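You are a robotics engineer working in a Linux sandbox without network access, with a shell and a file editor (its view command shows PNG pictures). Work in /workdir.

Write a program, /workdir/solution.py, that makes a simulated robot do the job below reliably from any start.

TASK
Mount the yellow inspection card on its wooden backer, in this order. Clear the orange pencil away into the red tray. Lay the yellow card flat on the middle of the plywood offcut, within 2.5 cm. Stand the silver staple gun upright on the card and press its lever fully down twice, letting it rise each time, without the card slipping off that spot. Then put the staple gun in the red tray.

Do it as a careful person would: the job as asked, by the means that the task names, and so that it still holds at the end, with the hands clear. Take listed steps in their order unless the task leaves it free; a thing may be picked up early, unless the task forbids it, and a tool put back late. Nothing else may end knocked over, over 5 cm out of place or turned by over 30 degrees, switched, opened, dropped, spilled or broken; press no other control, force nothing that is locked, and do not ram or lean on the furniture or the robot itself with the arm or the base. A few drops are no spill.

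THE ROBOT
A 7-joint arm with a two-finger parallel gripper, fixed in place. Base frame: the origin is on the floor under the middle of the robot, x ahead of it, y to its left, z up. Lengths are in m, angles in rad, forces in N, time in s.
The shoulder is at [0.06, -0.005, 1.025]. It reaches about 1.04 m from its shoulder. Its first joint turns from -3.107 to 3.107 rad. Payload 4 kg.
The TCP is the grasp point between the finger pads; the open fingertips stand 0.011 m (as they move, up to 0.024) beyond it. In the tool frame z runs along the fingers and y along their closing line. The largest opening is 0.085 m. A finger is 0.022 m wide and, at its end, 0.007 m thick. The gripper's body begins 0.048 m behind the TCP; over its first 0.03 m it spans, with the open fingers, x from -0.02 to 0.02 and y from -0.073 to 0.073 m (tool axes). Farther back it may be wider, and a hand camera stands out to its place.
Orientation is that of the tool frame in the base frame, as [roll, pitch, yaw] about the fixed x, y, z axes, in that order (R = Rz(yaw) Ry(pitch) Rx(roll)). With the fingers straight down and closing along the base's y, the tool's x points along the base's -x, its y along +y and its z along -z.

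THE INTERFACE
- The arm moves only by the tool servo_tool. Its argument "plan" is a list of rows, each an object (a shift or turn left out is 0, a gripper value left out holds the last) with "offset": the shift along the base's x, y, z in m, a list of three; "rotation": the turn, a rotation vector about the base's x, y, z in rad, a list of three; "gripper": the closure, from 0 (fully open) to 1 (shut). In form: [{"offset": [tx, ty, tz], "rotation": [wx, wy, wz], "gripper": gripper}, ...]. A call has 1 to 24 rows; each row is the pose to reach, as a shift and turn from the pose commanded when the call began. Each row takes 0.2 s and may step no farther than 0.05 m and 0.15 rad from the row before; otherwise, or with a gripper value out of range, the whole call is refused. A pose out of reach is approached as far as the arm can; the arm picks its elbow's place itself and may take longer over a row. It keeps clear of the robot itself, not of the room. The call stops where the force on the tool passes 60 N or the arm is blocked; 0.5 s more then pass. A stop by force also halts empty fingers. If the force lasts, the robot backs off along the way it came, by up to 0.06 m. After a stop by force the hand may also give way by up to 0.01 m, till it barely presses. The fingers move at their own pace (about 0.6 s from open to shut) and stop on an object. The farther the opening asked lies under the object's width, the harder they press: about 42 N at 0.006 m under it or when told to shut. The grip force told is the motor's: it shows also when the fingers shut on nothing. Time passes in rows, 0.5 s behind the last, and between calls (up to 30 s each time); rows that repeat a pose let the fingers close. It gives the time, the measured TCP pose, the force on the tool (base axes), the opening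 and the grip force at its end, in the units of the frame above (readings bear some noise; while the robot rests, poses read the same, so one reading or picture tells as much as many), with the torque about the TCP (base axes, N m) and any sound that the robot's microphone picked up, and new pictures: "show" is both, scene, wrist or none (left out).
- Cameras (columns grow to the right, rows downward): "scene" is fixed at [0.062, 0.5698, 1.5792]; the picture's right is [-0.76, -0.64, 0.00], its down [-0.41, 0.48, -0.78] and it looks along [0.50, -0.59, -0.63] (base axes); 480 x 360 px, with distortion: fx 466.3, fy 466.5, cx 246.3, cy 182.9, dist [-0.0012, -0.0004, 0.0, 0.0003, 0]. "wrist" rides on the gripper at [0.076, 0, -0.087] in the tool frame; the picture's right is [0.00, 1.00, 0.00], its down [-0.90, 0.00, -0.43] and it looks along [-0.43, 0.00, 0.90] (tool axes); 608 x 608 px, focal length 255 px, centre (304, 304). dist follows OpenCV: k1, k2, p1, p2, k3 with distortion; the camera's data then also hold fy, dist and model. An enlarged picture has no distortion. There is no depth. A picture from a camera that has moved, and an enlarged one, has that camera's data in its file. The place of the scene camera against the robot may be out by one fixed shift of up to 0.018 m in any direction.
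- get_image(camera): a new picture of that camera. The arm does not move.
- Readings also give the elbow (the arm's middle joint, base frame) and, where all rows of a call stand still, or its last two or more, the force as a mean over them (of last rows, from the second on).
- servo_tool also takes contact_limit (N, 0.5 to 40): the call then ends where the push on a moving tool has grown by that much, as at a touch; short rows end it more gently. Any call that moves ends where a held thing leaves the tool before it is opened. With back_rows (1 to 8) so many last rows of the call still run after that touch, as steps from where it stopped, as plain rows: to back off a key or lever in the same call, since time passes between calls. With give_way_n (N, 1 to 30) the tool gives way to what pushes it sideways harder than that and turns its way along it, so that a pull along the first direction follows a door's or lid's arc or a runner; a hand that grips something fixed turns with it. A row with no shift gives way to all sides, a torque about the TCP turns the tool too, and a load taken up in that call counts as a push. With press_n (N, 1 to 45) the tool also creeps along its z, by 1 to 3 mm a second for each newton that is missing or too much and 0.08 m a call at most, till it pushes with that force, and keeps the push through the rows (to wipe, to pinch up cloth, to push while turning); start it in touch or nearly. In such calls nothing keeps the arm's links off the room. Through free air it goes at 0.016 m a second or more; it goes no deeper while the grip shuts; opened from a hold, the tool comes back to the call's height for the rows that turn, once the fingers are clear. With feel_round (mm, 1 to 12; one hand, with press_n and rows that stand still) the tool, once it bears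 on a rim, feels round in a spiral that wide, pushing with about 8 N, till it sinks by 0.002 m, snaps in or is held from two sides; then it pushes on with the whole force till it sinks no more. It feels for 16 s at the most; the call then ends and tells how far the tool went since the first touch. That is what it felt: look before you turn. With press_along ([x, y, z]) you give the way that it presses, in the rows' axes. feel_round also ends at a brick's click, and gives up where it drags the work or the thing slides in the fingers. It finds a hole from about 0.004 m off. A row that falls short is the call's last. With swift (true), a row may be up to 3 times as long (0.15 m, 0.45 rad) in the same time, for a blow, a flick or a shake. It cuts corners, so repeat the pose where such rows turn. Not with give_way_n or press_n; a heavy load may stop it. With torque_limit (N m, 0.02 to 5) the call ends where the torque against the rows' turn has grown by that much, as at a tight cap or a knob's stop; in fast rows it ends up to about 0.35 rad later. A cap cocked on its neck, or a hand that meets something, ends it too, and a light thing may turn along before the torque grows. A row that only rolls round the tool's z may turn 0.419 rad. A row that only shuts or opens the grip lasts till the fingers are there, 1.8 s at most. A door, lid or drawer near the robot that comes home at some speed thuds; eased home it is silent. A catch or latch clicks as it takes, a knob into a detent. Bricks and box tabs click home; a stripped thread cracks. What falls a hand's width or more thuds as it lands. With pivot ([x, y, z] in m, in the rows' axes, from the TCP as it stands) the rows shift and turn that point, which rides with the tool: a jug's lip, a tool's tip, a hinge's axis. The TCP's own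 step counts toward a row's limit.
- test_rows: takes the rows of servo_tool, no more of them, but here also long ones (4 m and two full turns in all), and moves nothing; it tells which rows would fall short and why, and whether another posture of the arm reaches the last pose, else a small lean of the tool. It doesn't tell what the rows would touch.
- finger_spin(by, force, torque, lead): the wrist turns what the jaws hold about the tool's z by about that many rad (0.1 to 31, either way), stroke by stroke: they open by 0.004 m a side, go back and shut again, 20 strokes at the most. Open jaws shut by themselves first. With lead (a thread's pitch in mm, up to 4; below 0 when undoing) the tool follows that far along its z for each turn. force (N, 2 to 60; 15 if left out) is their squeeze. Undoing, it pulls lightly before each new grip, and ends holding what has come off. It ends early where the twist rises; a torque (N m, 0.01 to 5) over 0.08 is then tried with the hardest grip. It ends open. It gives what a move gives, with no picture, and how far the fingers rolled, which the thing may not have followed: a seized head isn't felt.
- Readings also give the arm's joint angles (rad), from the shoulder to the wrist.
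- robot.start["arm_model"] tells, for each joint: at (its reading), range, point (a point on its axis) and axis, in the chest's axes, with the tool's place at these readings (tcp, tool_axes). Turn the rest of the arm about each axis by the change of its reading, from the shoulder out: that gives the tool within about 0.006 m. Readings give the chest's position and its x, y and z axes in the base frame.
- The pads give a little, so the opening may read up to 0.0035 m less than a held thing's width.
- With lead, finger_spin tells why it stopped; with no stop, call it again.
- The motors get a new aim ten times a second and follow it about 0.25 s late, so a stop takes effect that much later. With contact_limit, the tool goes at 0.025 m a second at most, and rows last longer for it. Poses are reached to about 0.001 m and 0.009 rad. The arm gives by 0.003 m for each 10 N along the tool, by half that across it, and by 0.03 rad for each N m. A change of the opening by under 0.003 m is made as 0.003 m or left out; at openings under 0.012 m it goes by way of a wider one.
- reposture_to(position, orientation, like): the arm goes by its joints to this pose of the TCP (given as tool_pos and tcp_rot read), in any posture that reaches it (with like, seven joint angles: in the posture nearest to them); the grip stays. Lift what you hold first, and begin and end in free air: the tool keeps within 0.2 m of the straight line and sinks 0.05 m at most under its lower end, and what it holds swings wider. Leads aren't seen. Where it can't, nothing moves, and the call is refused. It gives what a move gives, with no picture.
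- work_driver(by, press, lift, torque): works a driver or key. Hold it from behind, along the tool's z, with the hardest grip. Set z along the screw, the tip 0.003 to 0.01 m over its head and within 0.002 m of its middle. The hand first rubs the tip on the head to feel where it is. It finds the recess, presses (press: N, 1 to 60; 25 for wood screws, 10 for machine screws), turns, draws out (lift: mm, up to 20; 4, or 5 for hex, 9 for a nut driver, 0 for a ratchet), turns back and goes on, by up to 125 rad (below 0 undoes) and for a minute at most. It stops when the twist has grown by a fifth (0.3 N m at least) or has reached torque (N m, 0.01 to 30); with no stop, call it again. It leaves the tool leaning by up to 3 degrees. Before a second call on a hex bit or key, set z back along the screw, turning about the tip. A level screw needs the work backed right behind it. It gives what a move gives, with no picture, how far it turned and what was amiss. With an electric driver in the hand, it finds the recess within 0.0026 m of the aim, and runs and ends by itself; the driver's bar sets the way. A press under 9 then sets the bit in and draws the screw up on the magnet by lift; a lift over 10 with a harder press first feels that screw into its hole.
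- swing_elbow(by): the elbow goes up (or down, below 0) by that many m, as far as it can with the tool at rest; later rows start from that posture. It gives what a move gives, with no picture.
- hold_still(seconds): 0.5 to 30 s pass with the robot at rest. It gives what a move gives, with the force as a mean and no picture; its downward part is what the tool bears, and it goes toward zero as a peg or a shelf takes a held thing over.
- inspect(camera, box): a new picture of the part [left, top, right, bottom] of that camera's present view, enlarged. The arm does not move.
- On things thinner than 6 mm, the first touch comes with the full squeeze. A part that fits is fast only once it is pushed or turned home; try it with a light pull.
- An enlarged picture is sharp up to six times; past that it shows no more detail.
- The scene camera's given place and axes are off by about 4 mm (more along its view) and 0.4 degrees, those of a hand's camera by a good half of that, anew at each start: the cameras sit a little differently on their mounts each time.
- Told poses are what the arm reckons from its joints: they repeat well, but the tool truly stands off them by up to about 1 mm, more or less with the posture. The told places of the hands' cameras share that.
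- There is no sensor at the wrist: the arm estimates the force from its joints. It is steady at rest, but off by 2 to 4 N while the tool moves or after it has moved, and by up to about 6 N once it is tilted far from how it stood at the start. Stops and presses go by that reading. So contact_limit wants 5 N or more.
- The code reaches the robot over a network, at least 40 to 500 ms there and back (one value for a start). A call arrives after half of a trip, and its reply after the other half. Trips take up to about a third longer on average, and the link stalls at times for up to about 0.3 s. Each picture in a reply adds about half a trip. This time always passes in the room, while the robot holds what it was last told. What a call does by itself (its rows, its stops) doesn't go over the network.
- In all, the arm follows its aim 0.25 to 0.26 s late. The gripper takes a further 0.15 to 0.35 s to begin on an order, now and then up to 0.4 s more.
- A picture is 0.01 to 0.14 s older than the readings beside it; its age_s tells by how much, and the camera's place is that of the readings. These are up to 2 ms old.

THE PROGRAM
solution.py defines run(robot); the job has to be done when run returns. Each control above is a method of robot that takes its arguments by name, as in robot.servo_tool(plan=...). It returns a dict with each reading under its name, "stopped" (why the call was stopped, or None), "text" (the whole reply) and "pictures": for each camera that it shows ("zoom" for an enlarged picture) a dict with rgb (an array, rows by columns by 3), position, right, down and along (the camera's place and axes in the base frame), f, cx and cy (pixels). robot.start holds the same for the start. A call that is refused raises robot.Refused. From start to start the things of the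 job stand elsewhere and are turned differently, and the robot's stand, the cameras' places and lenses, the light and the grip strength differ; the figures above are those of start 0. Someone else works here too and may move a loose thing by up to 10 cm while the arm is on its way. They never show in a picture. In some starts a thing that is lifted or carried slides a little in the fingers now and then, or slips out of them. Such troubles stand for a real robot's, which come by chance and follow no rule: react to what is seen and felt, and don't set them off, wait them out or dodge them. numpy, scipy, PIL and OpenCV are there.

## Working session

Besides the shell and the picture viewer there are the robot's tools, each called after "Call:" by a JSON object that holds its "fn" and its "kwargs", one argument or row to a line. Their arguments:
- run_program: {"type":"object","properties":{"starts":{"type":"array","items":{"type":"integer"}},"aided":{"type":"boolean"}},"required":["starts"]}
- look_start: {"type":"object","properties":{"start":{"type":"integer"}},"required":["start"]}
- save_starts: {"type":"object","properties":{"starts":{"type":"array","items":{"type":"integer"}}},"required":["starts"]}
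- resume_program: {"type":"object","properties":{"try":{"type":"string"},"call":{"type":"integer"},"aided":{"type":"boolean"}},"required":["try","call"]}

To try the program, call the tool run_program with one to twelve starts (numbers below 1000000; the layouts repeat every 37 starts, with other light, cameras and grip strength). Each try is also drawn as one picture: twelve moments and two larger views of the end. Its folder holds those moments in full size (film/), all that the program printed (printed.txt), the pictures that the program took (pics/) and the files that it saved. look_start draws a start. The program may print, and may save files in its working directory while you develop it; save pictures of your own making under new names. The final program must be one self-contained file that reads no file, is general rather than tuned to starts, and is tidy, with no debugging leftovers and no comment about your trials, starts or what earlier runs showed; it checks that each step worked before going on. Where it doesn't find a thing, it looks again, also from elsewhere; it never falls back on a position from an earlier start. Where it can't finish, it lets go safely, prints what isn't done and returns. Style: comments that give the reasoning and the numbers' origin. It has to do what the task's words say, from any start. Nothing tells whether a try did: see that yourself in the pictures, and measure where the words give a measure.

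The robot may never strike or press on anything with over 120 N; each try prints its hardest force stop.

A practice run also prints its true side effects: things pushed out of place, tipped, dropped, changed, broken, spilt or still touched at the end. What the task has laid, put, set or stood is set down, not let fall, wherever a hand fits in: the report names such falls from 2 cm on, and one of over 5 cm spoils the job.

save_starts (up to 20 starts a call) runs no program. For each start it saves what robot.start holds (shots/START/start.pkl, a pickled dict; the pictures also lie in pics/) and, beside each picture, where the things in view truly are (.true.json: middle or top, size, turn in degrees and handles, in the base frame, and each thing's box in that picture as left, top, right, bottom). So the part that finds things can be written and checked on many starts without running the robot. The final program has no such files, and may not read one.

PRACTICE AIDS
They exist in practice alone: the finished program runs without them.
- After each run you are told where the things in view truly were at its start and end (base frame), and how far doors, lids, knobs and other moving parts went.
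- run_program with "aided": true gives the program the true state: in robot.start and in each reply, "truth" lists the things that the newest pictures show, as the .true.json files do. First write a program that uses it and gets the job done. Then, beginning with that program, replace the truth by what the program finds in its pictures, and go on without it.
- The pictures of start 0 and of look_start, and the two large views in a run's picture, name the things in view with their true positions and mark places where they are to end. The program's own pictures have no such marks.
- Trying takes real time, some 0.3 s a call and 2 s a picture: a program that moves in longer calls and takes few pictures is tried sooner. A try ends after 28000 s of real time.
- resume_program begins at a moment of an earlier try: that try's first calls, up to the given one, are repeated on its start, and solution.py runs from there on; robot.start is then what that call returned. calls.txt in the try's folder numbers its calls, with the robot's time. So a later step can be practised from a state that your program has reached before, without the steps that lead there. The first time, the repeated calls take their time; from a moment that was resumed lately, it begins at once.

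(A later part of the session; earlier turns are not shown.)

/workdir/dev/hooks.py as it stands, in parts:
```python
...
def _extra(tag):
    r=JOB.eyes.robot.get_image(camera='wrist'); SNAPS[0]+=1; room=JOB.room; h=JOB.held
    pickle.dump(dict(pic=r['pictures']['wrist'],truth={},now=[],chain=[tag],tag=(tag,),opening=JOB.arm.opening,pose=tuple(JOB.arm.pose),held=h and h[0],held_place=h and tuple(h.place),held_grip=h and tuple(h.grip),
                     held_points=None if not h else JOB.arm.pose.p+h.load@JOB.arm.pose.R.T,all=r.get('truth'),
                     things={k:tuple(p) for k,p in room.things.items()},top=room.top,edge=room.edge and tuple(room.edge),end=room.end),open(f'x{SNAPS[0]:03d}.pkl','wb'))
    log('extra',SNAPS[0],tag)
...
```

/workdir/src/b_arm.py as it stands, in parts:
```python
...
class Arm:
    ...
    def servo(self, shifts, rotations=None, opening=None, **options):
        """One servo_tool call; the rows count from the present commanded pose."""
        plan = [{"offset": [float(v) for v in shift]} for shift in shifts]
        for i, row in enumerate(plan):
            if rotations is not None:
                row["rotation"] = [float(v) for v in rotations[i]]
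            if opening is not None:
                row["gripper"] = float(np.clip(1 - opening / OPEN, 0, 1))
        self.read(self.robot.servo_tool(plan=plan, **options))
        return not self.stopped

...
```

Call:
{"fn": "run_program", "kwargs": {
  "starts": [5024,5025,5026,5027,5028,5029,5030,5031,5032,5033,5034,5035]
}}

```text
start 5024: the program ran to its end; ended at 671 s after 266 calls; force stops 0; side effects: none; picture: runs/032_start5024/film.png
truly, at the start (base frame, m): carpenter pencil middle [0.42, -0.031, 0.902], turned -90.0 degrees; punch list tray top [0.712, 0.278, 0.884], turned -3.0 degrees; inspection placard middle [0.82, -0.162, 0.881], turned 0.0 degrees; plywood offcut middle [0.42, -0.019, 0.889], turned -112.0 degrees; staple gun middle [0.603, -0.073, 0.93], turned -95.0 degrees; staple gun lever middle [0.604, -0.063, 1.003], turned to -0.0 degrees (shut 0.0, open 17.0)
truly, at the end (base frame, m): carpenter pencil middle [0.725, 0.245, 0.888], turned -3.0 degrees; punch list tray top [0.712, 0.278, 0.884], turned -3.0 degrees; inspection placard middle [0.432, -0.017, 0.899], turned 45.0 degrees; plywood offcut middle [0.422, -0.019, 0.889], turned -113.0 degrees; staple gun middle [0.713, 0.285, 0.934], turned 177.0 degrees; staple gun lever middle [0.723, 0.284, 1.007], turned to -0.0 degrees (shut 0.0, open 17.0); impact driver direction switch middle [0.744, 0.049, 1.126], turned to 0.0 degrees (shut 0.0, open 50.0); impact driver middle [0.748, 0.07, 1.028], turned 80.0 degrees; impact driver trigger middle [0.756, 0.116, 1.029], slid to -0.0 (shut 0.0, open 0.008); impact driver chuck middle [0.759, 0.134, 1.088], turned to -0.0 degrees (shut 0.0, open 360.0); battery pack middle [0.75, 0.083,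 0.909], turned 80.0 degrees; battery pack release button middle [0.76, 0.142, 0.921], turned to -0.0 degrees (shut 0.0, open 14.0)
truly, parts that move: staple gun lever turns from 0 (shut) to 17 (open) degrees: -0 at the start, -0 to 17 on the way, -0 at the end; impact driver direction switch turns from 0 (shut) to 50 (open) degrees: 0 at the start, 0 to 0 on the way, 0 at the end; impact driver chuck turns from 0 (shut) to 360 (open) degrees: -0 at the start, -0 to -0 on the way, -0 at the end; impact driver trigger slides from 0 (shut) to 8 (open) mm: -0 at the start, -0 to -0 on the way, -0 at the end; cordless drill chuck turns from 0 (shut) to 360 (open) degrees: 0 at the start, 0 to 0 on the way, 0 at the end; cordless drill direction switch turns from 0 (shut) to 50 (open) degrees: -0 at the start, -0 to -0 on the way, -0 at the end; battery pack release button turns from 0 (shut) to 14 (open) degrees: -0 at the start, -0 to -0 on the way, -0 at the end; cordless drill trigger slides from 0 (shut) to 8 (open) mm: -0 at the start, -0 to -0 on the way, -0 at the end
Setback: the jaws shut to 0 mm, which is not the card. Looking again.
Done.

start 5025: the program ran to its end; ended at 477 s after 212 calls; force stops 0; side effects: none; picture: runs/032_start5025/film.png
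truly, at the start (base frame, m): carpenter pencil middle [0.42, -0.031, 0.902], turned -90.0 degrees; punch list tray top [0.674, 0.279, 0.884], turned 7.0 degrees; inspection placard middle [0.733, -0.142, 0.881], turned 0.0 degrees; plywood offcut middle [0.42, -0.019, 0.889], turned -112.0 degrees; staple gun middle [0.394, 0.17, 0.93], turned 179.0 degrees; staple gun lever middle [0.404, 0.17, 1.003], turned to -0.0 degrees (shut 0.0, open 17.0); impact driver direction switch middle [0.744, 0.049, 1.126], turned to 0.0 degrees (shut 0.0, open 50.0); impact driver middle [0.748, 0.07, 1.028], turned 80.0 degrees; impact driver chuck middle [0.759, 0.134, 1.088], turned to -0.0 degrees (shut 0.0, open 360.0); impact driver trigger middle [0.756, 0.116, 1.029], slid to -0.0 (shut 0.0, open 0.008)
truly, at the end (base frame, m): carpenter pencil middle [0.664, 0.246, 0.888], turned -172.0 degrees; punch list tray top [0.674, 0.279, 0.884], turned 7.0 degrees; inspection placard middle [0.422, -0.02, 0.899], turned 46.0 degrees; plywood offcut middle [0.423, -0.019, 0.889], turned -112.0 degrees; staple gun middle [0.663, 0.286, 0.934], turned -173.0 degrees; staple gun lever middle [0.673, 0.287, 1.007], turned to -0.0 degrees (shut 0.0, open 17.0); impact driver direction switch middle [0.744, 0.049, 1.126], turned to 0.0 degrees (shut 0.0, open 50.0); impact driver middle [0.748, 0.07, 1.028], turned 80.0 degrees; impact driver chuck middle [0.759, 0.134, 1.088], turned to -0.0 degrees (shut 0.0, open 360.0)
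truly, parts that move: staple gun lever turns from 0 (shut) to 17 (open) degrees: -0 at the start, -0 to 17 on the way, -0 at the end; impact driver direction switch turns from 0 (shut) to 50 (open) degrees: 0 at the start, 0 to 0 on the way, 0 at the end; impact driver chuck turns from 0 (shut) to 360 (open) degrees: -0 at the start, -0 to -0 on the way, -0 at the end; impact driver trigger slides from 0 (shut) to 8 (open) mm: -0 at the start, -0 to -0 on the way, -0 at the end; cordless drill chuck turns from 0 (shut) to 360 (open) degrees: 0 at the start, 0 to 0 on the way, 0 at the end; cordless drill direction switch turns from 0 (shut) to 50 (open) degrees: -0 at the start, -0 to -0 on the way, -0 at the end; battery pack release button turns from 0 (shut) to 14 (open) degrees: -0 at the start, -0 to -0 on the way, -0 at the end; cordless drill trigger slides from 0 (shut) to 8 (open) mm: -0 at the start, -0 to -0 on the way, -0 at the end
Done.

start 5026: the program ran to its end; ended at 450 s after 213 calls; force stops 0; side effects: none; picture: runs/032_start5026/film.png
truly, at the start (base frame, m): carpenter pencil middle [0.42, -0.081, 0.902], turned -90.0 degrees; punch list tray top [0.657, 0.218, 0.884], turned 6.0 degrees; inspection placard middle [0.66, -0.19, 0.881], turned 0.0 degrees; plywood offcut middle [0.42, -0.069, 0.889], turned -112.0 degrees; staple gun middle [0.632, -0.008, 0.93], turned 111.0 degrees; staple gun lever middle [0.636, -0.017, 1.003], turned to -0.0 degrees (shut 0.0, open 17.0)
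truly, at the end (base frame, m): punch list tray top [0.657, 0.218, 0.884], turned 6.0 degrees; inspection placard middle [0.422, -0.073, 0.899], turned 47.0 degrees; plywood offcut middle [0.422, -0.07, 0.889], turned -112.0 degrees; staple gun middle [0.655, 0.227, 0.934], turned -174.0 degrees; staple gun lever middle [0.665, 0.228, 1.007], turned to -0.0 degrees (shut 0.0, open 17.0); impact driver direction switch middle [0.744, -0.001, 1.126], turned to 0.0 degrees (shut 0.0, open 50.0); impact driver middle [0.748, 0.02, 1.028], turned 80.0 degrees; battery pack middle [0.75, 0.033, 0.909], turned 80.0 degrees
truly, parts that move: staple gun lever turns from 0 (shut) to 17 (open) degrees: -0 at the start, -0 to 17 on the way, -0 at the end; impact driver direction switch turns from 0 (shut) to 50 (open) degrees: 0 at the start, 0 to 0 on the way, 0 at the end; impact driver trigger slides from 0 (shut) to 8 (open) mm: -0 at the start, -0 to -0 on the way, -0 at the end; cordless drill chuck turns from 0 (shut) to 360 (open) degrees: 0 at the start, 0 to 0 on the way, 0 at the end; impact driver chuck turns from 0 (shut) to 360 (open) degrees: -0 at the start, -0 to -0 on the way, -0 at the end; cordless drill direction switch turns from 0 (shut) to 50 (open) degrees: -0 at the start, -0 to -0 on the way, -0 at the end; cordless drill trigger slides from 0 (shut) to 8 (open) mm: -0 at the start, -0 to -0 on the way, -0 at the end; battery pack release button turns from 0 (shut) to 14 (open) degrees: -0 at the start, -0 to -0 on the way, -0 at the end
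Done.

start 5027: the program ran to its end; ended at 436 s after 215 calls; force stops 0; side effects: none; picture: runs/032_start5027/film.png
truly, at the start (base frame, m): carpenter pencil middle [0.42, -0.031, 0.902], turned -90.0 degrees; punch list tray top [0.59, 0.25, 0.884], turned 0.0 degrees; inspection placard middle [0.713, -0.145, 0.881], turned 0.0 degrees; plywood offcut middle [0.42, -0.019, 0.889], turned -112.0 degrees; staple gun middle [0.571, -0.016, 0.93], turned 72.0 degrees; staple gun lever middle [0.568, -0.026, 1.003], turned to -0.0 degrees (shut 0.0, open 17.0); punch list tray middle [0.59, 0.25, 0.91], turned 0.0 degrees; impact driver direction switch middle [0.744, 0.049, 1.126], turned to 0.0 degrees (shut 0.0, open 50.0); impact driver chuck middle [0.759, 0.134, 1.088], turned to -0.0 degrees (shut 0.0, open 360.0)
truly, at the end (base frame, m): carpenter pencil middle [0.602, 0.277, 0.888], turned 0.0 degrees; punch list tray top [0.59, 0.25, 0.884], turned 0.0 degrees; inspection placard middle [0.422, -0.019, 0.899], turned 39.0 degrees; plywood offcut middle [0.422, -0.019, 0.889], turned -112.0 degrees; staple gun middle [0.591, 0.228, 0.934], turned 180.0 degrees; staple gun lever middle [0.601, 0.228, 1.007], turned to -0.0 degrees (shut 0.0, open 17.0); impact driver direction switch middle [0.744, 0.049, 1.126], turned to 0.0 degrees (shut 0.0, open 50.0); impact driver middle [0.748, 0.07, 1.028], turned 80.0 degrees; impact driver chuck middle [0.759, 0.134, 1.088], turned to -0.0 degrees (shut 0.0, open 360.0); punch list tray middle [0.59, 0.25, 0.91], turned 0.0 degrees; battery pack middle [0.75, 0.083, 0.909], turned 80.0 degrees
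truly, parts that move: staple gun lever turns from 0 (shut) to 17 (open) degrees: -0 at the start, -0 to 17 on the way, -0 at the end; impact driver direction switch turns from 0 (shut) to 50 (open) degrees: 0 at the start, 0 to 0 on the way, 0 at the end; impact driver chuck turns from 0 (shut) to 360 (open) degrees: -0 at the start, -0 to -0 on the way, -0 at the end; impact driver trigger slides from 0 (shut) to 8 (open) mm: -0 at the start, -0 to -0 on the way, -0 at the end; cordless drill chuck turns from 0 (shut) to 360 (open) degrees: 0 at the start, 0 to 0 on the way, 0 at the end; cordless drill direction switch turns from 0 (shut) to 50 (open) degrees: -0 at the start, -0 to -0 on the way, -0 at the end; battery pack release button turns from 0 (shut) to 14 (open) degrees: -0 at the start, -0 to -0 on the way, -0 at the end; end cabinet top drawer slides from 0 (shut) to 400 (open) mm: 0 at the start, 0 to 0 on the way, 0 at the end
Done.

start 5028: the program ran to its end; ended at 368 s after 167 calls; force stops 0; side effects: permit tipped; permit on the floor; permit was dropped, not set down; picture: runs/032_start5028/film.png
truly, at the start (base frame, m): carpenter pencil middle [0.42, 0.019, 0.902], turned -90.0 degrees; punch list tray top [0.59, 0.3, 0.884], turned 0.0 degrees; inspection placard middle [0.667, -0.106, 0.881], turned 0.0 degrees; plywood offcut middle [0.42, 0.031, 0.889], turned -112.0 degrees; staple gun middle [0.629, 0.087, 0.93], turned 73.0 degrees; staple gun lever middle [0.626, 0.077, 1.003], turned to -0.0 degrees (shut 0.0, open 17.0)
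truly, at the end (base frame, m): carpenter pencil middle [0.605, 0.271, 0.888], turned 0.0 degrees; punch list tray top [0.59, 0.3, 0.884], turned 0.0 degrees; plywood offcut middle [0.42, 0.031, 0.889], turned -112.0 degrees; staple gun middle [0.629, 0.087, 0.93], turned 73.0 degrees; staple gun lever middle [0.626, 0.077, 1.003], turned to -0.0 degrees (shut 0.0, open 17.0); impact driver direction switch middle [0.744, 0.099, 1.126], turned to 0.0 degrees (shut 0.0, open 50.0); impact driver chuck middle [0.759, 0.184, 1.088], turned to -0.0 degrees (shut 0.0, open 360.0); impact driver middle [0.748, 0.12, 1.028], turned 80.0 degrees; cordless drill chuck middle [0.822, 0.121, 1.088], turned to 0.0 degrees (shut 0.0, open 360.0); impact driver trigger middle [0.756, 0.166, 1.029], slid to -0.0 (shut 0.0, open 0.008); cordless drill direction switch middle [0.86, 0.017, 1.126], turned to -0.0 degrees (shut 0.0, open 50.0); cordless drill trigger middle [0.837, 0.081, 1.029], slid to -0.0 (shut 0.0, open 0.008); cordless drill middle [0.852, 0.038, 1.028], turned 110.0 degrees; battery pack middle [0.75, 0.133, 0.909], turned 80.0 degrees; battery pack release button middle [0.76, 0.192, 0.921], turned to -0.0 degrees (shut 0.0, open 14.0); battery pack release button middle [0.828, 0.106, 0.921], turned to -0.0 degrees (shut 0.0, open 14.0)
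truly, parts that move: staple gun lever turns from 0 (shut) to 17 (open) degrees: -0 at the start, -0 to -0 on the way, -0 at the end; impact driver direction switch turns from 0 (shut) to 50 (open) degrees: 0 at the start, 0 to 0 on the way, 0 at the end; impact driver chuck turns from 0 (shut) to 360 (open) degrees: -0 at the start, -0 to -0 on the way, -0 at the end; impact driver trigger slides from 0 (shut) to 8 (open) mm: -0 at the start, -0 to -0 on the way, -0 at the end; cordless drill chuck turns from 0 (shut) to 360 (open) degrees: 0 at the start, 0 to 0 on the way, 0 at the end; cordless drill direction switch turns from 0 (shut) to 50 (open) degrees: -0 at the start, -0 to -0 on the way, -0 at the end; battery pack release button turns from 0 (shut) to 14 (open) degrees: -0 at the start, -0 to -0 on the way, -0 at the end; cordless drill trigger slides from 0 (shut) to 8 (open) mm: -0 at the start, -0 to -0 on the way, -0 at the end
Stopped, as the card cannot be found. Not done: laying the card on the plywood; standing the staple gun on the card; pressing its lever twice; putting the staple gun in the tray.

start 5029: the program ran to its end; ended at 440 s after 206 calls; force stops 0; side effects: none; picture: runs/032_start5029/film.png
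truly, at the start (base frame, m): carpenter pencil middle [0.42, -0.031, 0.902], turned -90.0 degrees; punch list tray top [0.59, 0.25, 0.884], turned 0.0 degrees; inspection placard middle [0.773, -0.143, 0.881], turned 0.0 degrees; plywood offcut middle [0.42, -0.019, 0.889], turned -112.0 degrees; staple gun middle [0.641, -0.06, 0.93], turned 1.0 degrees; staple gun lever middle [0.631, -0.06, 1.003], turned to -0.0 degrees (shut 0.0, open 17.0); impact driver direction switch middle [0.744, 0.049, 1.126], turned to 0.0 degrees (shut 0.0, open 50.0)
truly, at the end (base frame, m): punch list tray top [0.59, 0.25, 0.884], turned 0.0 degrees; inspection placard middle [0.432, -0.019, 0.899], turned 53.0 degrees; plywood offcut middle [0.422, -0.019, 0.889], turned -112.0 degrees; staple gun middle [0.593, 0.229, 0.934], turned 180.0 degrees; staple gun lever middle [0.603, 0.229, 1.007], turned to -0.0 degrees (shut 0.0, open 17.0); impact driver direction switch middle [0.744, 0.049, 1.126], turned to 0.0 degrees (shut 0.0, open 50.0); impact driver middle [0.748, 0.07, 1.028], turned 80.0 degrees; impact driver chuck middle [0.759, 0.134, 1.088], turned to -0.0 degrees (shut 0.0, open 360.0); punch list tray middle [0.59, 0.25, 0.91], turned 0.0 degrees; battery pack middle [0.75, 0.083, 0.909], turned 80.0 degrees
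truly, parts that move: staple gun lever turns from 0 (shut) to 17 (open) degrees: -0 at the start, -0 to 17 on the way, -0 at the end; impact driver direction switch turns from 0 (shut) to 50 (open) degrees: 0 at the start, 0 to 0 on the way, 0 at the end; impact driver chuck turns from 0 (shut) to 360 (open) degrees: -0 at the start, -0 to -0 on the way, -0 at the end; cordless drill chuck turns from 0 (shut) to 360 (open) degrees: 0 at the start, 0 to 0 on the way, 0 at the end; impact driver trigger slides from 0 (shut) to 8 (open) mm: -0 at the start, -0 to -0 on the way, -0 at the end; cordless drill direction switch turns from 0 (shut) to 50 (open) degrees: -0 at the start, -0 to -0 on the way, -0 at the end; cordless drill trigger slides from 0 (shut) to 8 (open) mm: -0 at the start, -0 to -0 on the way, -0 at the end; battery pack release button turns from 0 (shut) to 14 (open) degrees: -0 at the start, -0 to -0 on the way, -0 at the end
Done.

start 5030: the program ran to its end; ended at 448 s after 228 calls; force stops 0; side effects: none; picture: runs/032_start5030/film.png
truly, at the start (base frame, m): carpenter pencil middle [0.42, -0.081, 0.902], turned -90.0 degrees; punch list tray top [0.57, 0.226, 0.884], turned -12.0 degrees; inspection placard middle [0.684, -0.196, 0.881], turned 0.0 degrees; plywood offcut middle [0.42, -0.069, 0.889], turned -112.0 degrees; staple gun middle [0.59, -0.027, 0.93], turned -71.0 degrees; staple gun lever middle [0.587, -0.018, 1.003], turned to -0.0 degrees (shut 0.0, open 17.0); impact driver direction switch middle [0.744, -0.001, 1.126], turned to 0.0 degrees (shut 0.0, open 50.0); punch list tray middle [0.57, 0.226, 0.91], turned -12.0 degrees; impact driver chuck middle [0.759, 0.084, 1.088], turned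 to -0.0 degrees (shut 0.0, open 360.0); impact driver middle [0.748, 0.02, 1.028], turned 80.0 degrees
truly, at the end (base frame, m): carpenter pencil middle [0.576, 0.194, 0.888], turned -11.0 degrees; punch list tray top [0.57, 0.226, 0.884], turned -12.0 degrees; inspection placard middle [0.422, -0.071, 0.899], turned 46.0 degrees; plywood offcut middle [0.422, -0.069, 0.889], turned -113.0 degrees; staple gun middle [0.572, 0.237, 0.934], turned -11.0 degrees; staple gun lever middle [0.562, 0.239, 1.007], turned to -0.0 degrees (shut 0.0, open 17.0); impact driver direction switch middle [0.744, -0.001, 1.126], turned to 0.0 degrees (shut 0.0, open 50.0); punch list tray middle [0.57, 0.226, 0.91], turned -12.0 degrees; impact driver middle [0.748, 0.02, 1.028], turned 80.0 degrees; impact driver chuck middle [0.759, 0.084, 1.088], turned to -0.0 degrees (shut 0.0, open 360.0); battery pack middle [0.75, 0.033, 0.909], turned 80.0 degrees
truly, parts that move: staple gun lever turns from 0 (shut) to 17 (open) degrees: -0 at the start, -0 to 17 on the way, -0 at the end; impact driver direction switch turns from 0 (shut) to 50 (open) degrees: 0 at the start, 0 to 0 on the way, 0 at the end; impact driver chuck turns from 0 (shut) to 360 (open) degrees: -0 at the start, -0 to -0 on the way, -0 at the end; impact driver trigger slides from 0 (shut) to 8 (open) mm: -0 at the start, -0 to -0 on the way, -0 at the end; cordless drill chuck turns from 0 (shut) to 360 (open) degrees: 0 at the start, 0 to 0 on the way, 0 at the end; cordless drill direction switch turns from 0 (shut) to 50 (open) degrees: -0 at the start, -0 to -0 on the way, -0 at the end; cordless drill trigger slides from 0 (shut) to 8 (open) mm: -0 at the start, -0 to -0 on the way, -0 at the end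; battery pack release button turns from 0 (shut) to 14 (open) degrees: -0 at the start, -0 to -0 on the way, -0 at the end
Setback: the card was moved. Looking again.
Done.

start 5031: the program ran to its end; ended at 512 s after 267 calls; force stops 0; side effects: none; picture: runs/032_start5031/film.png
truly, at the start (base frame, m): carpenter pencil middle [0.42, -0.081, 0.902], turned -90.0 degrees; punch list tray top [0.791, 0.217, 0.884], turned 175.0 degrees; inspection placard middle [0.635, -0.194, 0.881], turned 0.0 degrees; plywood offcut middle [0.42, -0.069, 0.889], turned -112.0 degrees; staple gun middle [0.617, -0.039, 0.93], turned -120.0 degrees; staple gun lever middle [0.622, -0.03, 1.003], turned to -0.0 degrees (shut 0.0, open 17.0)
truly, at the end (base frame, m): carpenter pencil middle [0.781, 0.251, 0.888], turned 175.0 degrees; punch list tray top [0.786, 0.215, 0.884], turned 175.0 degrees; inspection placard middle [0.419, -0.068, 0.899], turned 46.0 degrees; plywood offcut middle [0.422, -0.068, 0.889], turned -113.0 degrees; staple gun middle [0.771, 0.198, 0.934], turned 175.0 degrees; staple gun lever middle [0.781, 0.197, 1.007], turned to -0.0 degrees (shut 0.0, open 17.0); impact driver direction switch middle [0.744, -0.001, 1.126], turned to 0.0 degrees (shut 0.0, open 50.0); impact driver middle [0.748, 0.02, 1.028], turned 80.0 degrees; impact driver chuck middle [0.759, 0.084, 1.088], turned to -0.0 degrees (shut 0.0, open 360.0); battery pack middle [0.75, 0.033, 0.909], turned 80.0 degrees
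truly, parts that move: staple gun lever turns from 0 (shut) to 17 (open) degrees: -0 at the start, -0 to 17 on the way, -0 at the end; impact driver direction switch turns from 0 (shut) to 50 (open) degrees: 0 at the start, 0 to 0 on the way, 0 at the end; impact driver chuck turns from 0 (shut) to 360 (open) degrees: -0 at the start, -0 to -0 on the way, -0 at the end; impact driver trigger slides from 0 (shut) to 8 (open) mm: -0 at the start, -0 to -0 on the way, -0 at the end; cordless drill chuck turns from 0 (shut) to 360 (open) degrees: 0 at the start, 0 to 0 on the way, 0 at the end; cordless drill direction switch turns from 0 (shut) to 50 (open) degrees: -0 at the start, -0 to -0 on the way, -0 at the end; battery pack release button turns from 0 (shut) to 14 (open) degrees: -0 at the start, -0 to -0 on the way, -0 at the end; cordless drill trigger slides from 0 (shut) to 8 (open) mm: -0 at the start, -0 to -0 on the way, -0 at the end
Setback: nothing was felt underneath. Looking again.
Done.

start 5032: the program ran to its end; ended at 471 s after 224 calls; force stops 0; side effects: none; picture: runs/032_start5032/film.png
truly, at the start (base frame, m): carpenter pencil middle [0.47, -0.031, 0.902], turned -90.0 degrees; punch list tray top [0.656, 0.279, 0.884], turned -3.0 degrees; inspection placard middle [0.681, -0.124, 0.881], turned 0.0 degrees; plywood offcut middle [0.47, -0.019, 0.889], turned -112.0 degrees; staple gun middle [0.641, 0.06, 0.93], turned -118.0 degrees; staple gun lever middle [0.646, 0.069, 1.003], turned to -0.0 degrees (shut 0.0, open 17.0); punch list tray middle [0.656, 0.279, 0.91], turned -3.0 degrees; impact driver direction switch middle [0.794, 0.049, 1.126], turned to 0.0 degrees (shut 0.0, open 50.0); impact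 driver chuck middle [0.809, 0.134, 1.088], turned to -0.0 degrees (shut 0.0, open 360.0); impact driver middle [0.798, 0.07, 1.028], turned 80.0 degrees; impact driver trigger middle [0.806, 0.116, 1.029], slid to -0.0 (shut 0.0, open 0.008)
truly, at the end (base frame, m): carpenter pencil middle [0.666, 0.249, 0.888], turned -3.0 degrees; punch list tray top [0.656, 0.279, 0.884], turned -3.0 degrees; inspection placard middle [0.472, -0.019, 0.899], turned 53.0 degrees; plywood offcut middle [0.472, -0.019, 0.889], turned -113.0 degrees; staple gun middle [0.651, 0.289, 0.934], turned -2.0 degrees; staple gun lever middle [0.641, 0.289, 1.007], turned to -0.0 degrees (shut 0.0, open 17.0); impact driver direction switch middle [0.794, 0.049, 1.126], turned to 0.0 degrees (shut 0.0, open 50.0); impact driver middle [0.798, 0.07, 1.028], turned 80.0 degrees; impact driver trigger middle [0.806, 0.116, 1.029], slid to -0.0 (shut 0.0, open 0.008); impact driver chuck middle [0.809, 0.134, 1.088], turned to -0.0 degrees (shut 0.0, open 360.0); punch list tray middle [0.656, 0.279, 0.91], turned -3.0 degrees; battery pack middle [0.8, 0.083, 0.909], turned 80.0 degrees
truly, parts that move: staple gun lever turns from 0 (shut) to 17 (open) degrees: -0 at the start, -0 to 17 on the way, -0 at the end; impact driver direction switch turns from 0 (shut) to 50 (open) degrees: 0 at the start, 0 to 0 on the way, 0 at the end; impact driver chuck turns from 0 (shut) to 360 (open) degrees: -0 at the start, -0 to -0 on the way, -0 at the end; impact driver trigger slides from 0 (shut) to 8 (open) mm: -0 at the start, -0 to -0 on the way, -0 at the end; cordless drill direction switch turns from 0 (shut) to 50 (open) degrees: -0 at the start, -0 to -0 on the way, -0 at the end;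 cordless drill chuck turns from 0 (shut) to 360 (open) degrees: 0 at the start, 0 to 0 on the way, 0 at the end; battery pack release button turns from 0 (shut) to 14 (open) degrees: -0 at the start, -0 to -0 on the way, -0 at the end; cordless drill trigger slides from 0 (shut) to 8 (open) mm: -0 at the start, -0 to -0 on the way, -0 at the end
Done.

start 5033: the program ran to its end; ended at 425 s after 206 calls; force stops 0; side effects: none; picture: runs/032_start5033/film.png
truly, at the start (base frame, m): carpenter pencil middle [0.469, 0.08, 0.902], turned 180.0 degrees; punch list tray top [0.797, -0.071, 0.884], turned 96.0 degrees; inspection placard middle [0.336, -0.408, 0.881], turned -90.0 degrees; plywood offcut middle [0.481, 0.08, 0.889], turned 158.0 degrees; staple gun middle [0.363, -0.104, 0.93], turned -33.0 degrees; staple gun lever middle [0.355, -0.099, 1.003], turned to -0.0 degrees (shut 0.0, open 17.0); impact driver direction switch middle [0.549, -0.244, 1.126], turned to 0.0 degrees (shut 0.0, open 50.0)
truly, at the end (base frame, m): carpenter pencil middle [0.769, -0.085, 0.888], turned -84.0 degrees; punch list tray top [0.797, -0.071, 0.884], turned 96.0 degrees; inspection placard middle [0.486, 0.088, 0.899], turned -23.0 degrees; plywood offcut middle [0.483, 0.08, 0.889], turned 157.0 degrees; staple gun middle [0.818, -0.058, 0.934], turned 95.0 degrees; staple gun lever middle [0.819, -0.068, 1.007], turned to -0.0 degrees (shut 0.0, open 17.0); impact driver direction switch middle [0.549, -0.244, 1.126], turned to 0.0 degrees (shut 0.0, open 50.0); impact driver middle [0.57, -0.248, 1.028], turned -10.0 degrees; impact driver trigger middle [0.616, -0.256, 1.029], slid to -0.0 (shut 0.0, open 0.008); impact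 driver chuck middle [0.634, -0.259, 1.088], turned to -0.0 degrees (shut 0.0, open 360.0); battery pack middle [0.583, -0.25, 0.909], turned -10.0 degrees; cordless drill chuck middle [0.571, -0.322, 1.088], turned to 0.0 degrees (shut 0.0, open 360.0); cordless drill middle [0.488, -0.352, 1.028], turned 20.0 degrees; cordless drill direction switch middle [0.467, -0.36, 1.126], turned to -0.0 degrees (shut 0.0, open 50.0); battery pack release button middle [0.642, -0.261, 0.921], turned to -0.0 degrees (shut 0.0, open 14.0); battery pack release button middle [0.556, -0.328, 0.921], turned to -0.0 degrees (shut 0.0, open 14.0)
truly, parts that move: staple gun lever turns from 0 (shut) to 17 (open) degrees: -0 at the start, -0 to 17 on the way, -0 at the end; impact driver direction switch turns from 0 (shut) to 50 (open) degrees: 0 at the start, 0 to 0 on the way, 0 at the end; impact driver chuck turns from 0 (shut) to 360 (open) degrees: -0 at the start, -0 to -0 on the way, -0 at the end; cordless drill direction switch turns from 0 (shut) to 50 (open) degrees: -0 at the start, -0 to -0 on the way, -0 at the end; cordless drill chuck turns from 0 (shut) to 360 (open) degrees: 0 at the start, 0 to 0 on the way, 0 at the end; impact driver trigger slides from 0 (shut) to 8 (open) mm: -0 at the start, -0 to -0 on the way, -0 at the end; cordless drill trigger slides from 0 (shut) to 8 (open) mm: -0 at the start, -0 to -0 on the way, -0 at the end; battery pack release button turns from 0 (shut) to 14 (open) degrees: -0 at the start, -0 to -0 on the way, -0 at the end
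Done.

start 5034: the program ran to its end; ended at 409 s after 206 calls; force stops 0; side effects: none; picture: runs/032_start5034/film.png
truly, at the start (base frame, m): carpenter pencil middle [0.42, 0.019, 0.902], turned -90.0 degrees; punch list tray top [0.497, 0.301, 0.884], turned -3.0 degrees; inspection placard middle [0.605, -0.083, 0.881], turned 0.0 degrees; plywood offcut middle [0.42, 0.031, 0.889], turned -112.0 degrees; staple gun middle [0.59, 0.08, 0.93], turned -90.0 degrees; staple gun lever middle [0.59, 0.09, 1.003], turned to -0.0 degrees (shut 0.0, open 17.0); impact driver direction switch middle [0.744, 0.099, 1.126], turned to 0.0 degrees (shut 0.0, open 50.0); impact driver middle [0.748, 0.12, 1.028], turned 80.0 degrees; punch list tray middle [0.497, 0.301, 0.91], turned -3.0 degrees; impact driver chuck middle [0.759, 0.184, 1.088], turned to -0.0 degrees (shut 0.0, open 360.0); impact driver trigger middle [0.756, 0.166, 1.029], slid to -0.0 (shut 0.0, open 0.008)
truly, at the end (base frame, m): carpenter pencil middle [0.512, 0.332, 0.888], turned -3.0 degrees; punch list tray top [0.497, 0.301, 0.884], turned -3.0 degrees; inspection placard middle [0.422, 0.03, 0.899], turned 45.0 degrees; plywood offcut middle [0.422, 0.031, 0.889], turned -112.0 degrees; staple gun middle [0.498, 0.282, 0.934], turned -3.0 degrees; staple gun lever middle [0.488, 0.282, 1.007], turned to -0.0 degrees (shut 0.0, open 17.0); punch list tray middle [0.497, 0.301, 0.91], turned -3.0 degrees; impact driver direction switch middle [0.744, 0.099, 1.126], turned to 0.0 degrees (shut 0.0, open 50.0); impact driver middle [0.748, 0.12, 1.028], turned 80.0 degrees; impact driver trigger middle [0.756, 0.166, 1.029], slid to -0.0 (shut 0.0, open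 0.008); impact driver chuck middle [0.759, 0.184, 1.088], turned to -0.0 degrees (shut 0.0, open 360.0); battery pack middle [0.75, 0.133, 0.909], turned 80.0 degrees; battery pack release button middle [0.76, 0.192, 0.921], turned to -0.0 degrees (shut 0.0, open 14.0); cordless drill chuck middle [0.822, 0.121, 1.088], turned to 0.0 degrees (shut 0.0, open 360.0)
truly, parts that move: staple gun lever turns from 0 (shut) to 17 (open) degrees: -0 at the start, -0 to 17 on the way, -0 at the end; impact driver direction switch turns from 0 (shut) to 50 (open) degrees: 0 at the start, 0 to 0 on the way, 0 at the end; impact driver chuck turns from 0 (shut) to 360 (open) degrees: -0 at the start, -0 to -0 on the way, -0 at the end; impact driver trigger slides from 0 (shut) to 8 (open) mm: -0 at the start, -0 to -0 on the way, -0 at the end; cordless drill chuck turns from 0 (shut) to 360 (open) degrees: 0 at the start, 0 to 0 on the way, 0 at the end; cordless drill direction switch turns from 0 (shut) to 50 (open) degrees: -0 at the start, -0 to -0 on the way, -0 at the end; battery pack release button turns from 0 (shut) to 14 (open) degrees: -0 at the start, -0 to -0 on the way, -0 at the end; cordless drill trigger slides from 0 (shut) to 8 (open) mm: -0 at the start, -0 to -0 on the way, -0 at the end
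Done.

start 5035: the program ran to its end; ended at 422 s after 204 calls; force stops 0; side effects: none; picture: runs/032_start5035/film.png
truly, at the start (base frame, m): carpenter pencil middle [0.42, -0.031, 0.902], turned -90.0 degrees; punch list tray top [0.504, 0.24, 0.884], turned 7.0 degrees; inspection placard middle [0.659, -0.142, 0.881], turned 0.0 degrees; plywood offcut middle [0.42, -0.019, 0.889], turned -112.0 degrees; staple gun middle [0.628, 0.005, 0.93], turned 66.0 degrees; staple gun lever middle [0.624, -0.004, 1.003], turned to -0.0 degrees (shut 0.0, open 17.0); impact driver direction switch middle [0.744, 0.049, 1.126], turned to 0.0 degrees (shut 0.0, open 50.0)
truly, at the end (base frame, m): carpenter pencil middle [0.511, 0.27, 0.888], turned 7.0 degrees; punch list tray top [0.504, 0.24, 0.884], turned 7.0 degrees; inspection placard middle [0.421, -0.02, 0.899], turned 46.0 degrees; plywood offcut middle [0.422, -0.019, 0.889], turned -112.0 degrees; staple gun middle [0.505, 0.22, 0.934], turned 7.0 degrees; staple gun lever middle [0.495, 0.219, 1.007], turned to -0.0 degrees (shut 0.0, open 17.0); punch list tray middle [0.504, 0.24, 0.91], turned 7.0 degrees; impact driver direction switch middle [0.744, 0.049, 1.126], turned to 0.0 degrees (shut 0.0, open 50.0); impact driver middle [0.748, 0.07, 1.028], turned 80.0 degrees; impact driver chuck middle [0.759, 0.134, 1.088], turned to -0.0 degrees (shut 0.0, open 360.0); battery pack middle [0.75, 0.083, 0.909], turned 80.0 degrees
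truly, parts that move: staple gun lever turns from 0 (shut) to 17 (open) degrees: -0 at the start, -0 to 17 on the way, -0 at the end; impact driver direction switch turns from 0 (shut) to 50 (open) degrees: 0 at the start, 0 to 0 on the way, 0 at the end; impact driver chuck turns from 0 (shut) to 360 (open) degrees: -0 at the start, -0 to -0 on the way, -0 at the end; cordless drill chuck turns from 0 (shut) to 360 (open) degrees: 0 at the start, 0 to 0 on the way, 0 at the end; impact driver trigger slides from 0 (shut) to 8 (open) mm: -0 at the start, -0 to -0 on the way, -0 at the end; cordless drill direction switch turns from 0 (shut) to 50 (open) degrees: -0 at the start, -0 to -0 on the way, -0 at the end; battery pack release button turns from 0 (shut) to 14 (open) degrees: -0 at the start, -0 to -0 on the way, -0 at the end; cordless drill trigger slides from 0 (shut) to 8 (open) mm: -0 at the start, -0 to -0 on the way, -0 at the end
Done.
```

View /workdir/runs/032_start5028/film.png

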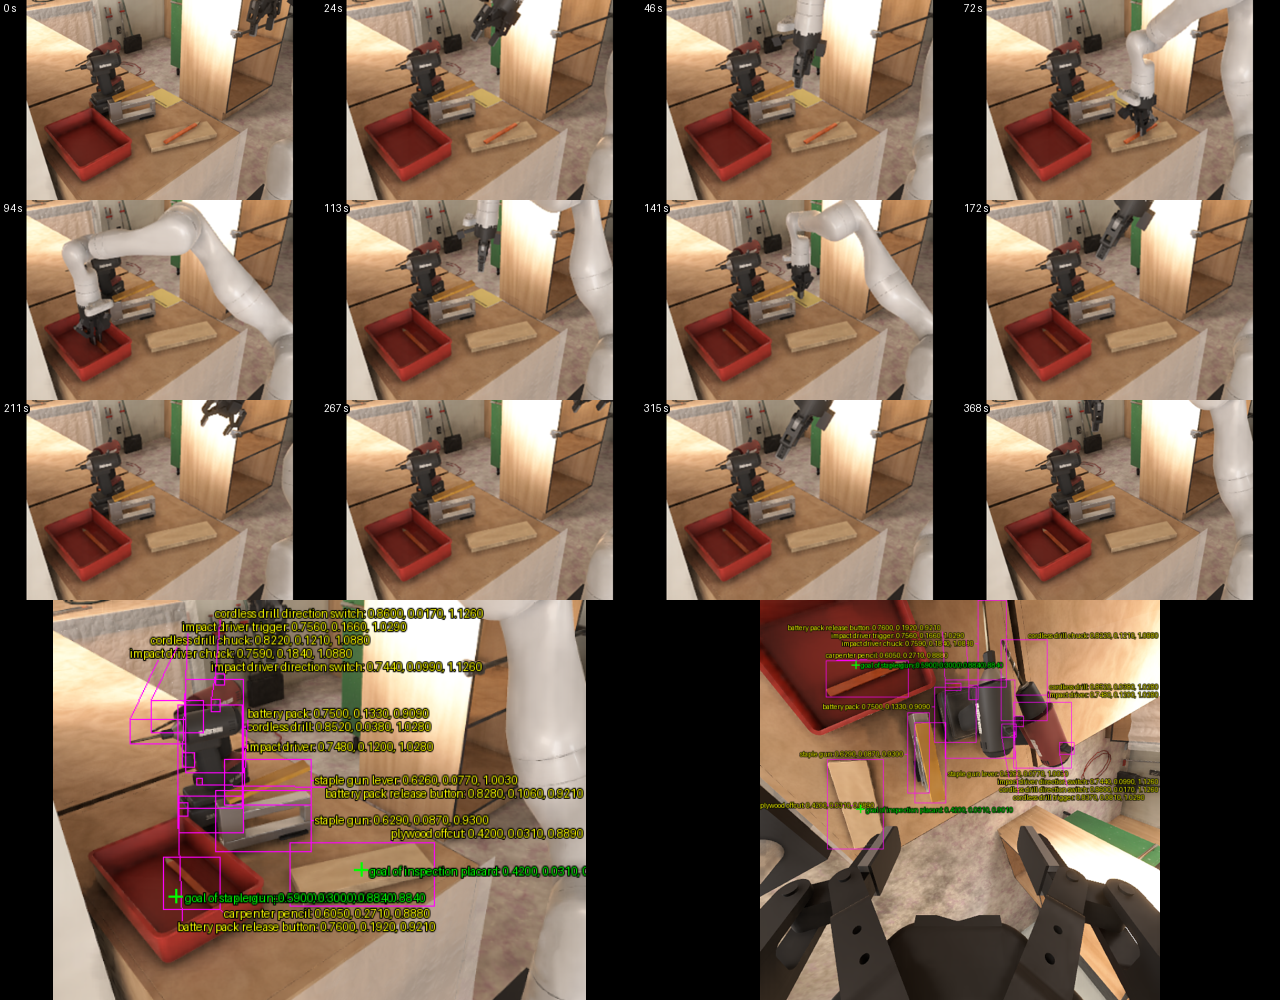

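```bash
cd /workdir; cat runs/032_start5028/calls.txt | awk '{printf "%s %s %s | ", $1,$2,$4} NR%6==0{print ""}' | sed 's/servo_tool/S/g; s/get_image/IMG/g'; echo; ls runs/032_start5028/pics/*wrist.png | xargs -n1 basename | tr '\n' ' '; cat dev/hooks.py dev/hooks_eyes.py
```

```text
1 7.8 reposture_to | 2 8.0 IMG | 3 10.6 reposture_to | 4 10.8 IMG | 5 13.4 reposture_to | 6 13.6 IMG | 
7 24.3 S | 8 27.4 S | 9 27.6 IMG | 10 31.6 S | 11 31.8 IMG | 12 36.6 S | 
13 36.8 IMG | 14 41.4 S | 15 41.6 IMG | 16 46.3 S | 17 48.6 S | 18 48.9 IMG | 
19 53.2 S | 20 53.4 IMG | 21 56.8 S | 22 58.2 S | 23 61.3 S | 24 63.2 S | 
25 66.3 S | 26 67.8 S | 27 69.2 S | 28 70.1 S | 29 72.4 S | 30 73.7 S | 
31 75.4 S | 32 76.8 S | 33 78.3 S | 34 79.8 S | 35 81.5 S | 36 83.0 S | 
37 83.2 IMG | 38 86.1 S | 39 89.2 S | 40 90.3 S | 41 93.8 S | 42 95.3 S | 
43 96.2 S | 44 98.3 S | 45 99.8 S | 46 102.9 S | 47 104.4 S | 48 106.7 S | 
49 106.8 IMG | 50 111.5 S | 51 113.0 swing_elbow | 52 115.1 S | 53 116.4 swing_elbow | 54 116.6 IMG | 
55 124.9 S | 56 125.2 IMG | 57 132.2 S | 58 133.6 S | 59 136.7 S | 60 137.6 S | 
61 140.7 S | 62 142.4 S | 63 144.0 S | 64 144.2 IMG | 65 147.0 S | 66 149.9 S | 
67 151.6 S | 68 152.9 S | 69 155.2 S | 70 157.5 S | 71 157.7 IMG | 72 162.7 S | 
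73 164.1 S | 74 165.1 swing_elbow | 75 165.3 IMG | 76 168.7 S | 77 168.9 IMG | 78 172.3 S | 
79 172.5 IMG | 80 181.0 S | 81 181.2 IMG | 82 184.8 S | 83 186.3 S | 84 186.4 IMG | 
85 190.1 S | 86 191.0 swing_elbow | 87 192.3 S | 88 193.4 swing_elbow | 89 193.6 IMG | 90 197.0 S | 
91 198.0 swing_elbow | 92 199.8 S | 93 201.3 swing_elbow | 94 201.5 IMG | 95 210.9 S | 96 213.3 S | 
97 213.4 IMG | 98 217.3 S | 99 217.5 IMG | 100 222.2 S | 101 222.4 IMG | 102 226.9 S | 
103 229.2 S | 104 229.4 IMG | 105 234.2 S | 106 235.7 S | 107 236.7 swing_elbow | 108 236.8 IMG | 
109 240.2 S | 110 240.4 IMG | 111 243.7 S | 112 243.9 IMG | 113 252.3 S | 114 252.5 IMG | 
115 256.0 S | 116 257.4 S | 117 257.6 IMG | 118 261.1 S | 119 262.8 S | 120 263.8 swing_elbow | 
121 264.0 IMG | 122 267.5 S | 123 269.1 swing_elbow | 124 271.4 S | 125 272.5 swing_elbow | 126 272.7 IMG | 
127 282.0 S | 128 284.4 S | 129 284.6 IMG | 130 288.5 S | 131 288.7 IMG | 132 293.4 S | 
133 293.6 IMG | 134 298.4 S | 135 300.7 S | 136 300.9 IMG | 137 305.5 S | 138 307.0 S | 
139 308.0 swing_elbow | 140 308.2 IMG | 141 311.6 S | 142 311.8 IMG | 143 315.2 S | 144 315.3 IMG | 
145 323.5 S | 146 323.6 IMG | 147 327.1 S | 148 328.4 S | 149 328.7 IMG | 150 332.2 S | 
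151 334.3 S | 152 335.3 swing_elbow | 153 335.5 IMG | 154 338.9 S | 155 340.6 swing_elbow | 156 341.7 S | 
157 342.6 swing_elbow | 158 342.9 IMG | 159 352.1 S | 160 354.4 S | 161 354.6 IMG | 162 358.6 S | 
163 358.8 IMG | 164 363.6 S | 165 363.9 IMG | 166 366.4 S | 167 368.1 S | 
000_wrist.png 003_wrist.png 005_wrist.png 008_wrist.png 012_wrist.png 015_wrist.png 017_wrist.png 020_wrist.png 024_wrist.png 027_wrist.png 048_wrist.png 064_wrist.png 070_wrist.png 073_wrist.png 083_wrist.png 091_wrist.png 096_wrist.png 098_wrist.png 101_wrist.png 103_wrist.png 107_wrist.png 112_wrist.png 118_wrist.png 122_wrist.png 124_wrist.png 127_wrist.png 130_wrist.png 135_wrist.png 137_wrist.png 139_wrist.png 142_wrist.png 145_wrist.png 149_wrist.png 155_wrist.png 159_wrist.png 161_wrist.png 163_wrist.png 167_wrist.png 171_wrist.png 173_wrist.png 176_wrist.png 178_wrist.png 181_wrist.png 186_wrist.png 191_wrist.png 195_wrist.png 197_wrist.png 199_wrist.png 
# ---- dev hooks
_init=Job.__init__
def _i(self,robot):
    global JOB; JOB=self; _init(self,robot)
Job.__init__=_i
_route=Planner.route
def _r(self,goal,*a,**k):
    t=time.process_time(); r=_route(self,goal,*a,**k); opening,load,skip=a
    if r is None: log('blocked',goal.p); return r
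    g=self.rate_samples(np.array([p.p for p in r]),np.array([p.R for p in r]),hand_balls(opening) if load is None else with_load(opening,load),self.room.gauge(skip))
    log('route',goal.p,'cost',float(g.cost),'gap',float(g.gap),'n',len(r),'cpu',round(time.process_time()-t,1)); return r
Planner.route=_r
_read=Arm.read
def _rd(self,reply):
    _read(self,reply); self.clock=reply['clock']
    ex=[l for l in reply['text'].split('\n') if l.startswith(('heard','out of reach'))]
    if reply['stopped'] or ex: log('t',reply['clock'],self.pose.p,'F',self.force,'w',self.opening,(reply['stopped'] or '')[:70],ex)
Arm.read=_rd
_rep=Arm.reposture
def _rp(self,pose):
    q=self.joints; r=_rep(self,pose); log('reposture',r,np.round(q,2),'->',np.round(self.joints,2)); return r
Arm.reposture=_rp
_re=Arm.raise_elbow
def _rel(self):
    w=self.postures(self.pose.p[None],self.pose.R[None])[1][0]; e=self.elbow; p=self.pose.p; t=self.clock; _re(self)
    if self.clock!=t: log('elbow off',float(np.linalg.norm(w-e)),'->',float(np.linalg.norm(w-self.elbow)),'tcp moved',float(np.linalg.norm(p-self.pose.p)),'dt',round(self.clock-t,1),np.round(self.joints,2))
Arm.raise_elbow=_rel
_print=print
def print(*a,**k):
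    _print(*a,**k)
    if not k: log('PRINT',*a)

for _n in ('move_pencil','slide_card_to_edge','centre_card','move_card','stand_gun_on_card','stand_gun_aside','press_lever','put_gun_away'):
    def _w(self,_f=getattr(Job,_n),_n=_n): log('STEP',_n,'t',self.arm.clock); return _f(self)
    setattr(Job,_n,_w)

def _extra(tag):
    r=JOB.eyes.robot.get_image(camera='wrist'); SNAPS[0]+=1; room=JOB.room; h=JOB.held
    pickle.dump(dict(pic=r['pictures']['wrist'],truth={},now=[],chain=[tag],tag=(tag,),opening=JOB.arm.opening,pose=tuple(JOB.arm.pose),held=h and h[0],held_place=h and tuple(h.place),held_grip=h and tuple(h.grip),
                     held_points=None if not h else JOB.arm.pose.p+h.load@JOB.arm.pose.R.T,all=r.get('truth'),
                     things={k:tuple(p) for k,p in room.things.items()},top=room.top,edge=room.edge and tuple(room.edge),end=room.end),open(f'x{SNAPS[0]:03d}.pkl','wb'))
    log('extra',SNAPS[0],tag)
_take=Job.take
def _t(self,name,points):
    _take(self,name,points)
Job.take=_t
_sd=Job.set_down
def _s2(self,pose):
    _sd(self,pose); log('set down dz',float(self.arm.pose.p[2]-pose.p[2]),'w',self.arm.opening)
Job.set_down=_s2


# ---- dev hooks (eyes)
import pickle, time, sys
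NAMES={'pencil':'carpenter pencil','card':'inspection placard','plywood':'plywood offcut','tray':'punch list tray','gun':'staple gun'}
def log(*a):
    with open('log.txt','a') as f: print(*[np.round(x,4) if isinstance(x,(float,np.ndarray)) else x for x in a],file=f)
def true_place(t):
    c=t.get('centre',t.get('top')); z=t['foot_top_z'][0] if 'foot_top_z' in t else c[2]-0.004
    return Place(c[0],c[1],z,np.radians(t['yaw']))
TRUTH={}; NOW=[]; SNAPS=[0]
def _snap(self,held=None):
    r=self.robot.get_image(camera='wrist'); SNAPS[0]+=1; NOW.clear()
    for t in r.get('truth') or ():
        for k,v in NAMES.items():
            if t['name']==v: TRUTH[k]=t; NOW.append(k)
    f=sys._getframe(1); chain=[]; tag=f.f_locals.get('names',())
    while f and f.f_code.co_name!='run': chain.append(f.f_code.co_name); f=f.f_back
    room=self.room
    pickle.dump(dict(pic=r['pictures']['wrist'],truth=dict(TRUTH),now=list(NOW),chain=chain,tag=tag,opening=JOB.arm.opening,pose=tuple(JOB.arm.pose),held=JOB.held and JOB.held[0],held_points=held,all=r.get('truth'),
                     things={k:tuple(p) for k,p in room.things.items()},top=room.top,edge=room.edge and tuple(room.edge),end=room.end),open(f'v{SNAPS[0]:03d}.pkl','wb'))
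    log('snap',SNAPS[0],'t',JOB.arm.clock,'/'.join([c for c in chain[::-1] if c not in('look','_l','_s','review','<lambda>')][-3:]),tag,'w',JOB.arm.opening)
    return View(r['pictures']['wrist'],held)
Eyes.snap=_snap
LAST={}
_bf=Eyes.best_fit
def _b(self,name,views,starts):
    LAST[name]=f=_bf(self,name,views,starts); return f
Eyes.best_fit=_b
def _report(self,old,names):
    for name,f in LAST.items():
        p=self.room.things.get(name); ok=p is not old.get(name)
        if not ok and name not in names: continue
        msg=f'   {name} {("ok" if name in names else "NOTICED") if ok else "MISS"} {np.round(f.place[:3],4)} {np.degrees(f.place.yaw):.0f} share {f.share:.2f} n {f.count:.0f} doubt {f.doubt*1000:.1f}'
        if ok and name in old: msg+=f' moved {flat_distance(old[name],p)*1000:.0f}'+(' !!' if not old[name].matches(p) else '')
        if name in NOW and p is not None:
            T=true_place(TRUTH[name]); T=T.shifted(-0.0122) if name=='pencil' else T
            msg+=f' err {np.round(T.to_local(p.point)*1000,1)} {np.degrees(wrapped(p.yaw-T.yaw,2*np.pi if name=="gun" else np.pi)):.1f} tilt {TRUTH[name].get("tilt")}'
        if name=='card' and ok: msg+=f' edge {self.room.inside_edge(p.point)*1000:.0f}'
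        log(msg)
_look=Eyes.look
def _l(self,*names,held=None):
    old=dict(self.room.things); LAST.clear(); r=_look(self,*names,held=held); _report(self,old,names); return r
Eyes.look=_l
_search=Eyes.search
def _s(self,views):
    old=dict(self.room.things); LAST.clear(); r=_search(self,views); _report(self,old,list(BODIES)); log('search missing',r); return r
Eyes.search=_s
_felt=Eyes.felt
def _fe(self,name,z): _felt(self,name,z); log('felt',name,'z',float(z[2]),'top',float(self.room.top))
Eyes.felt=_fe
```

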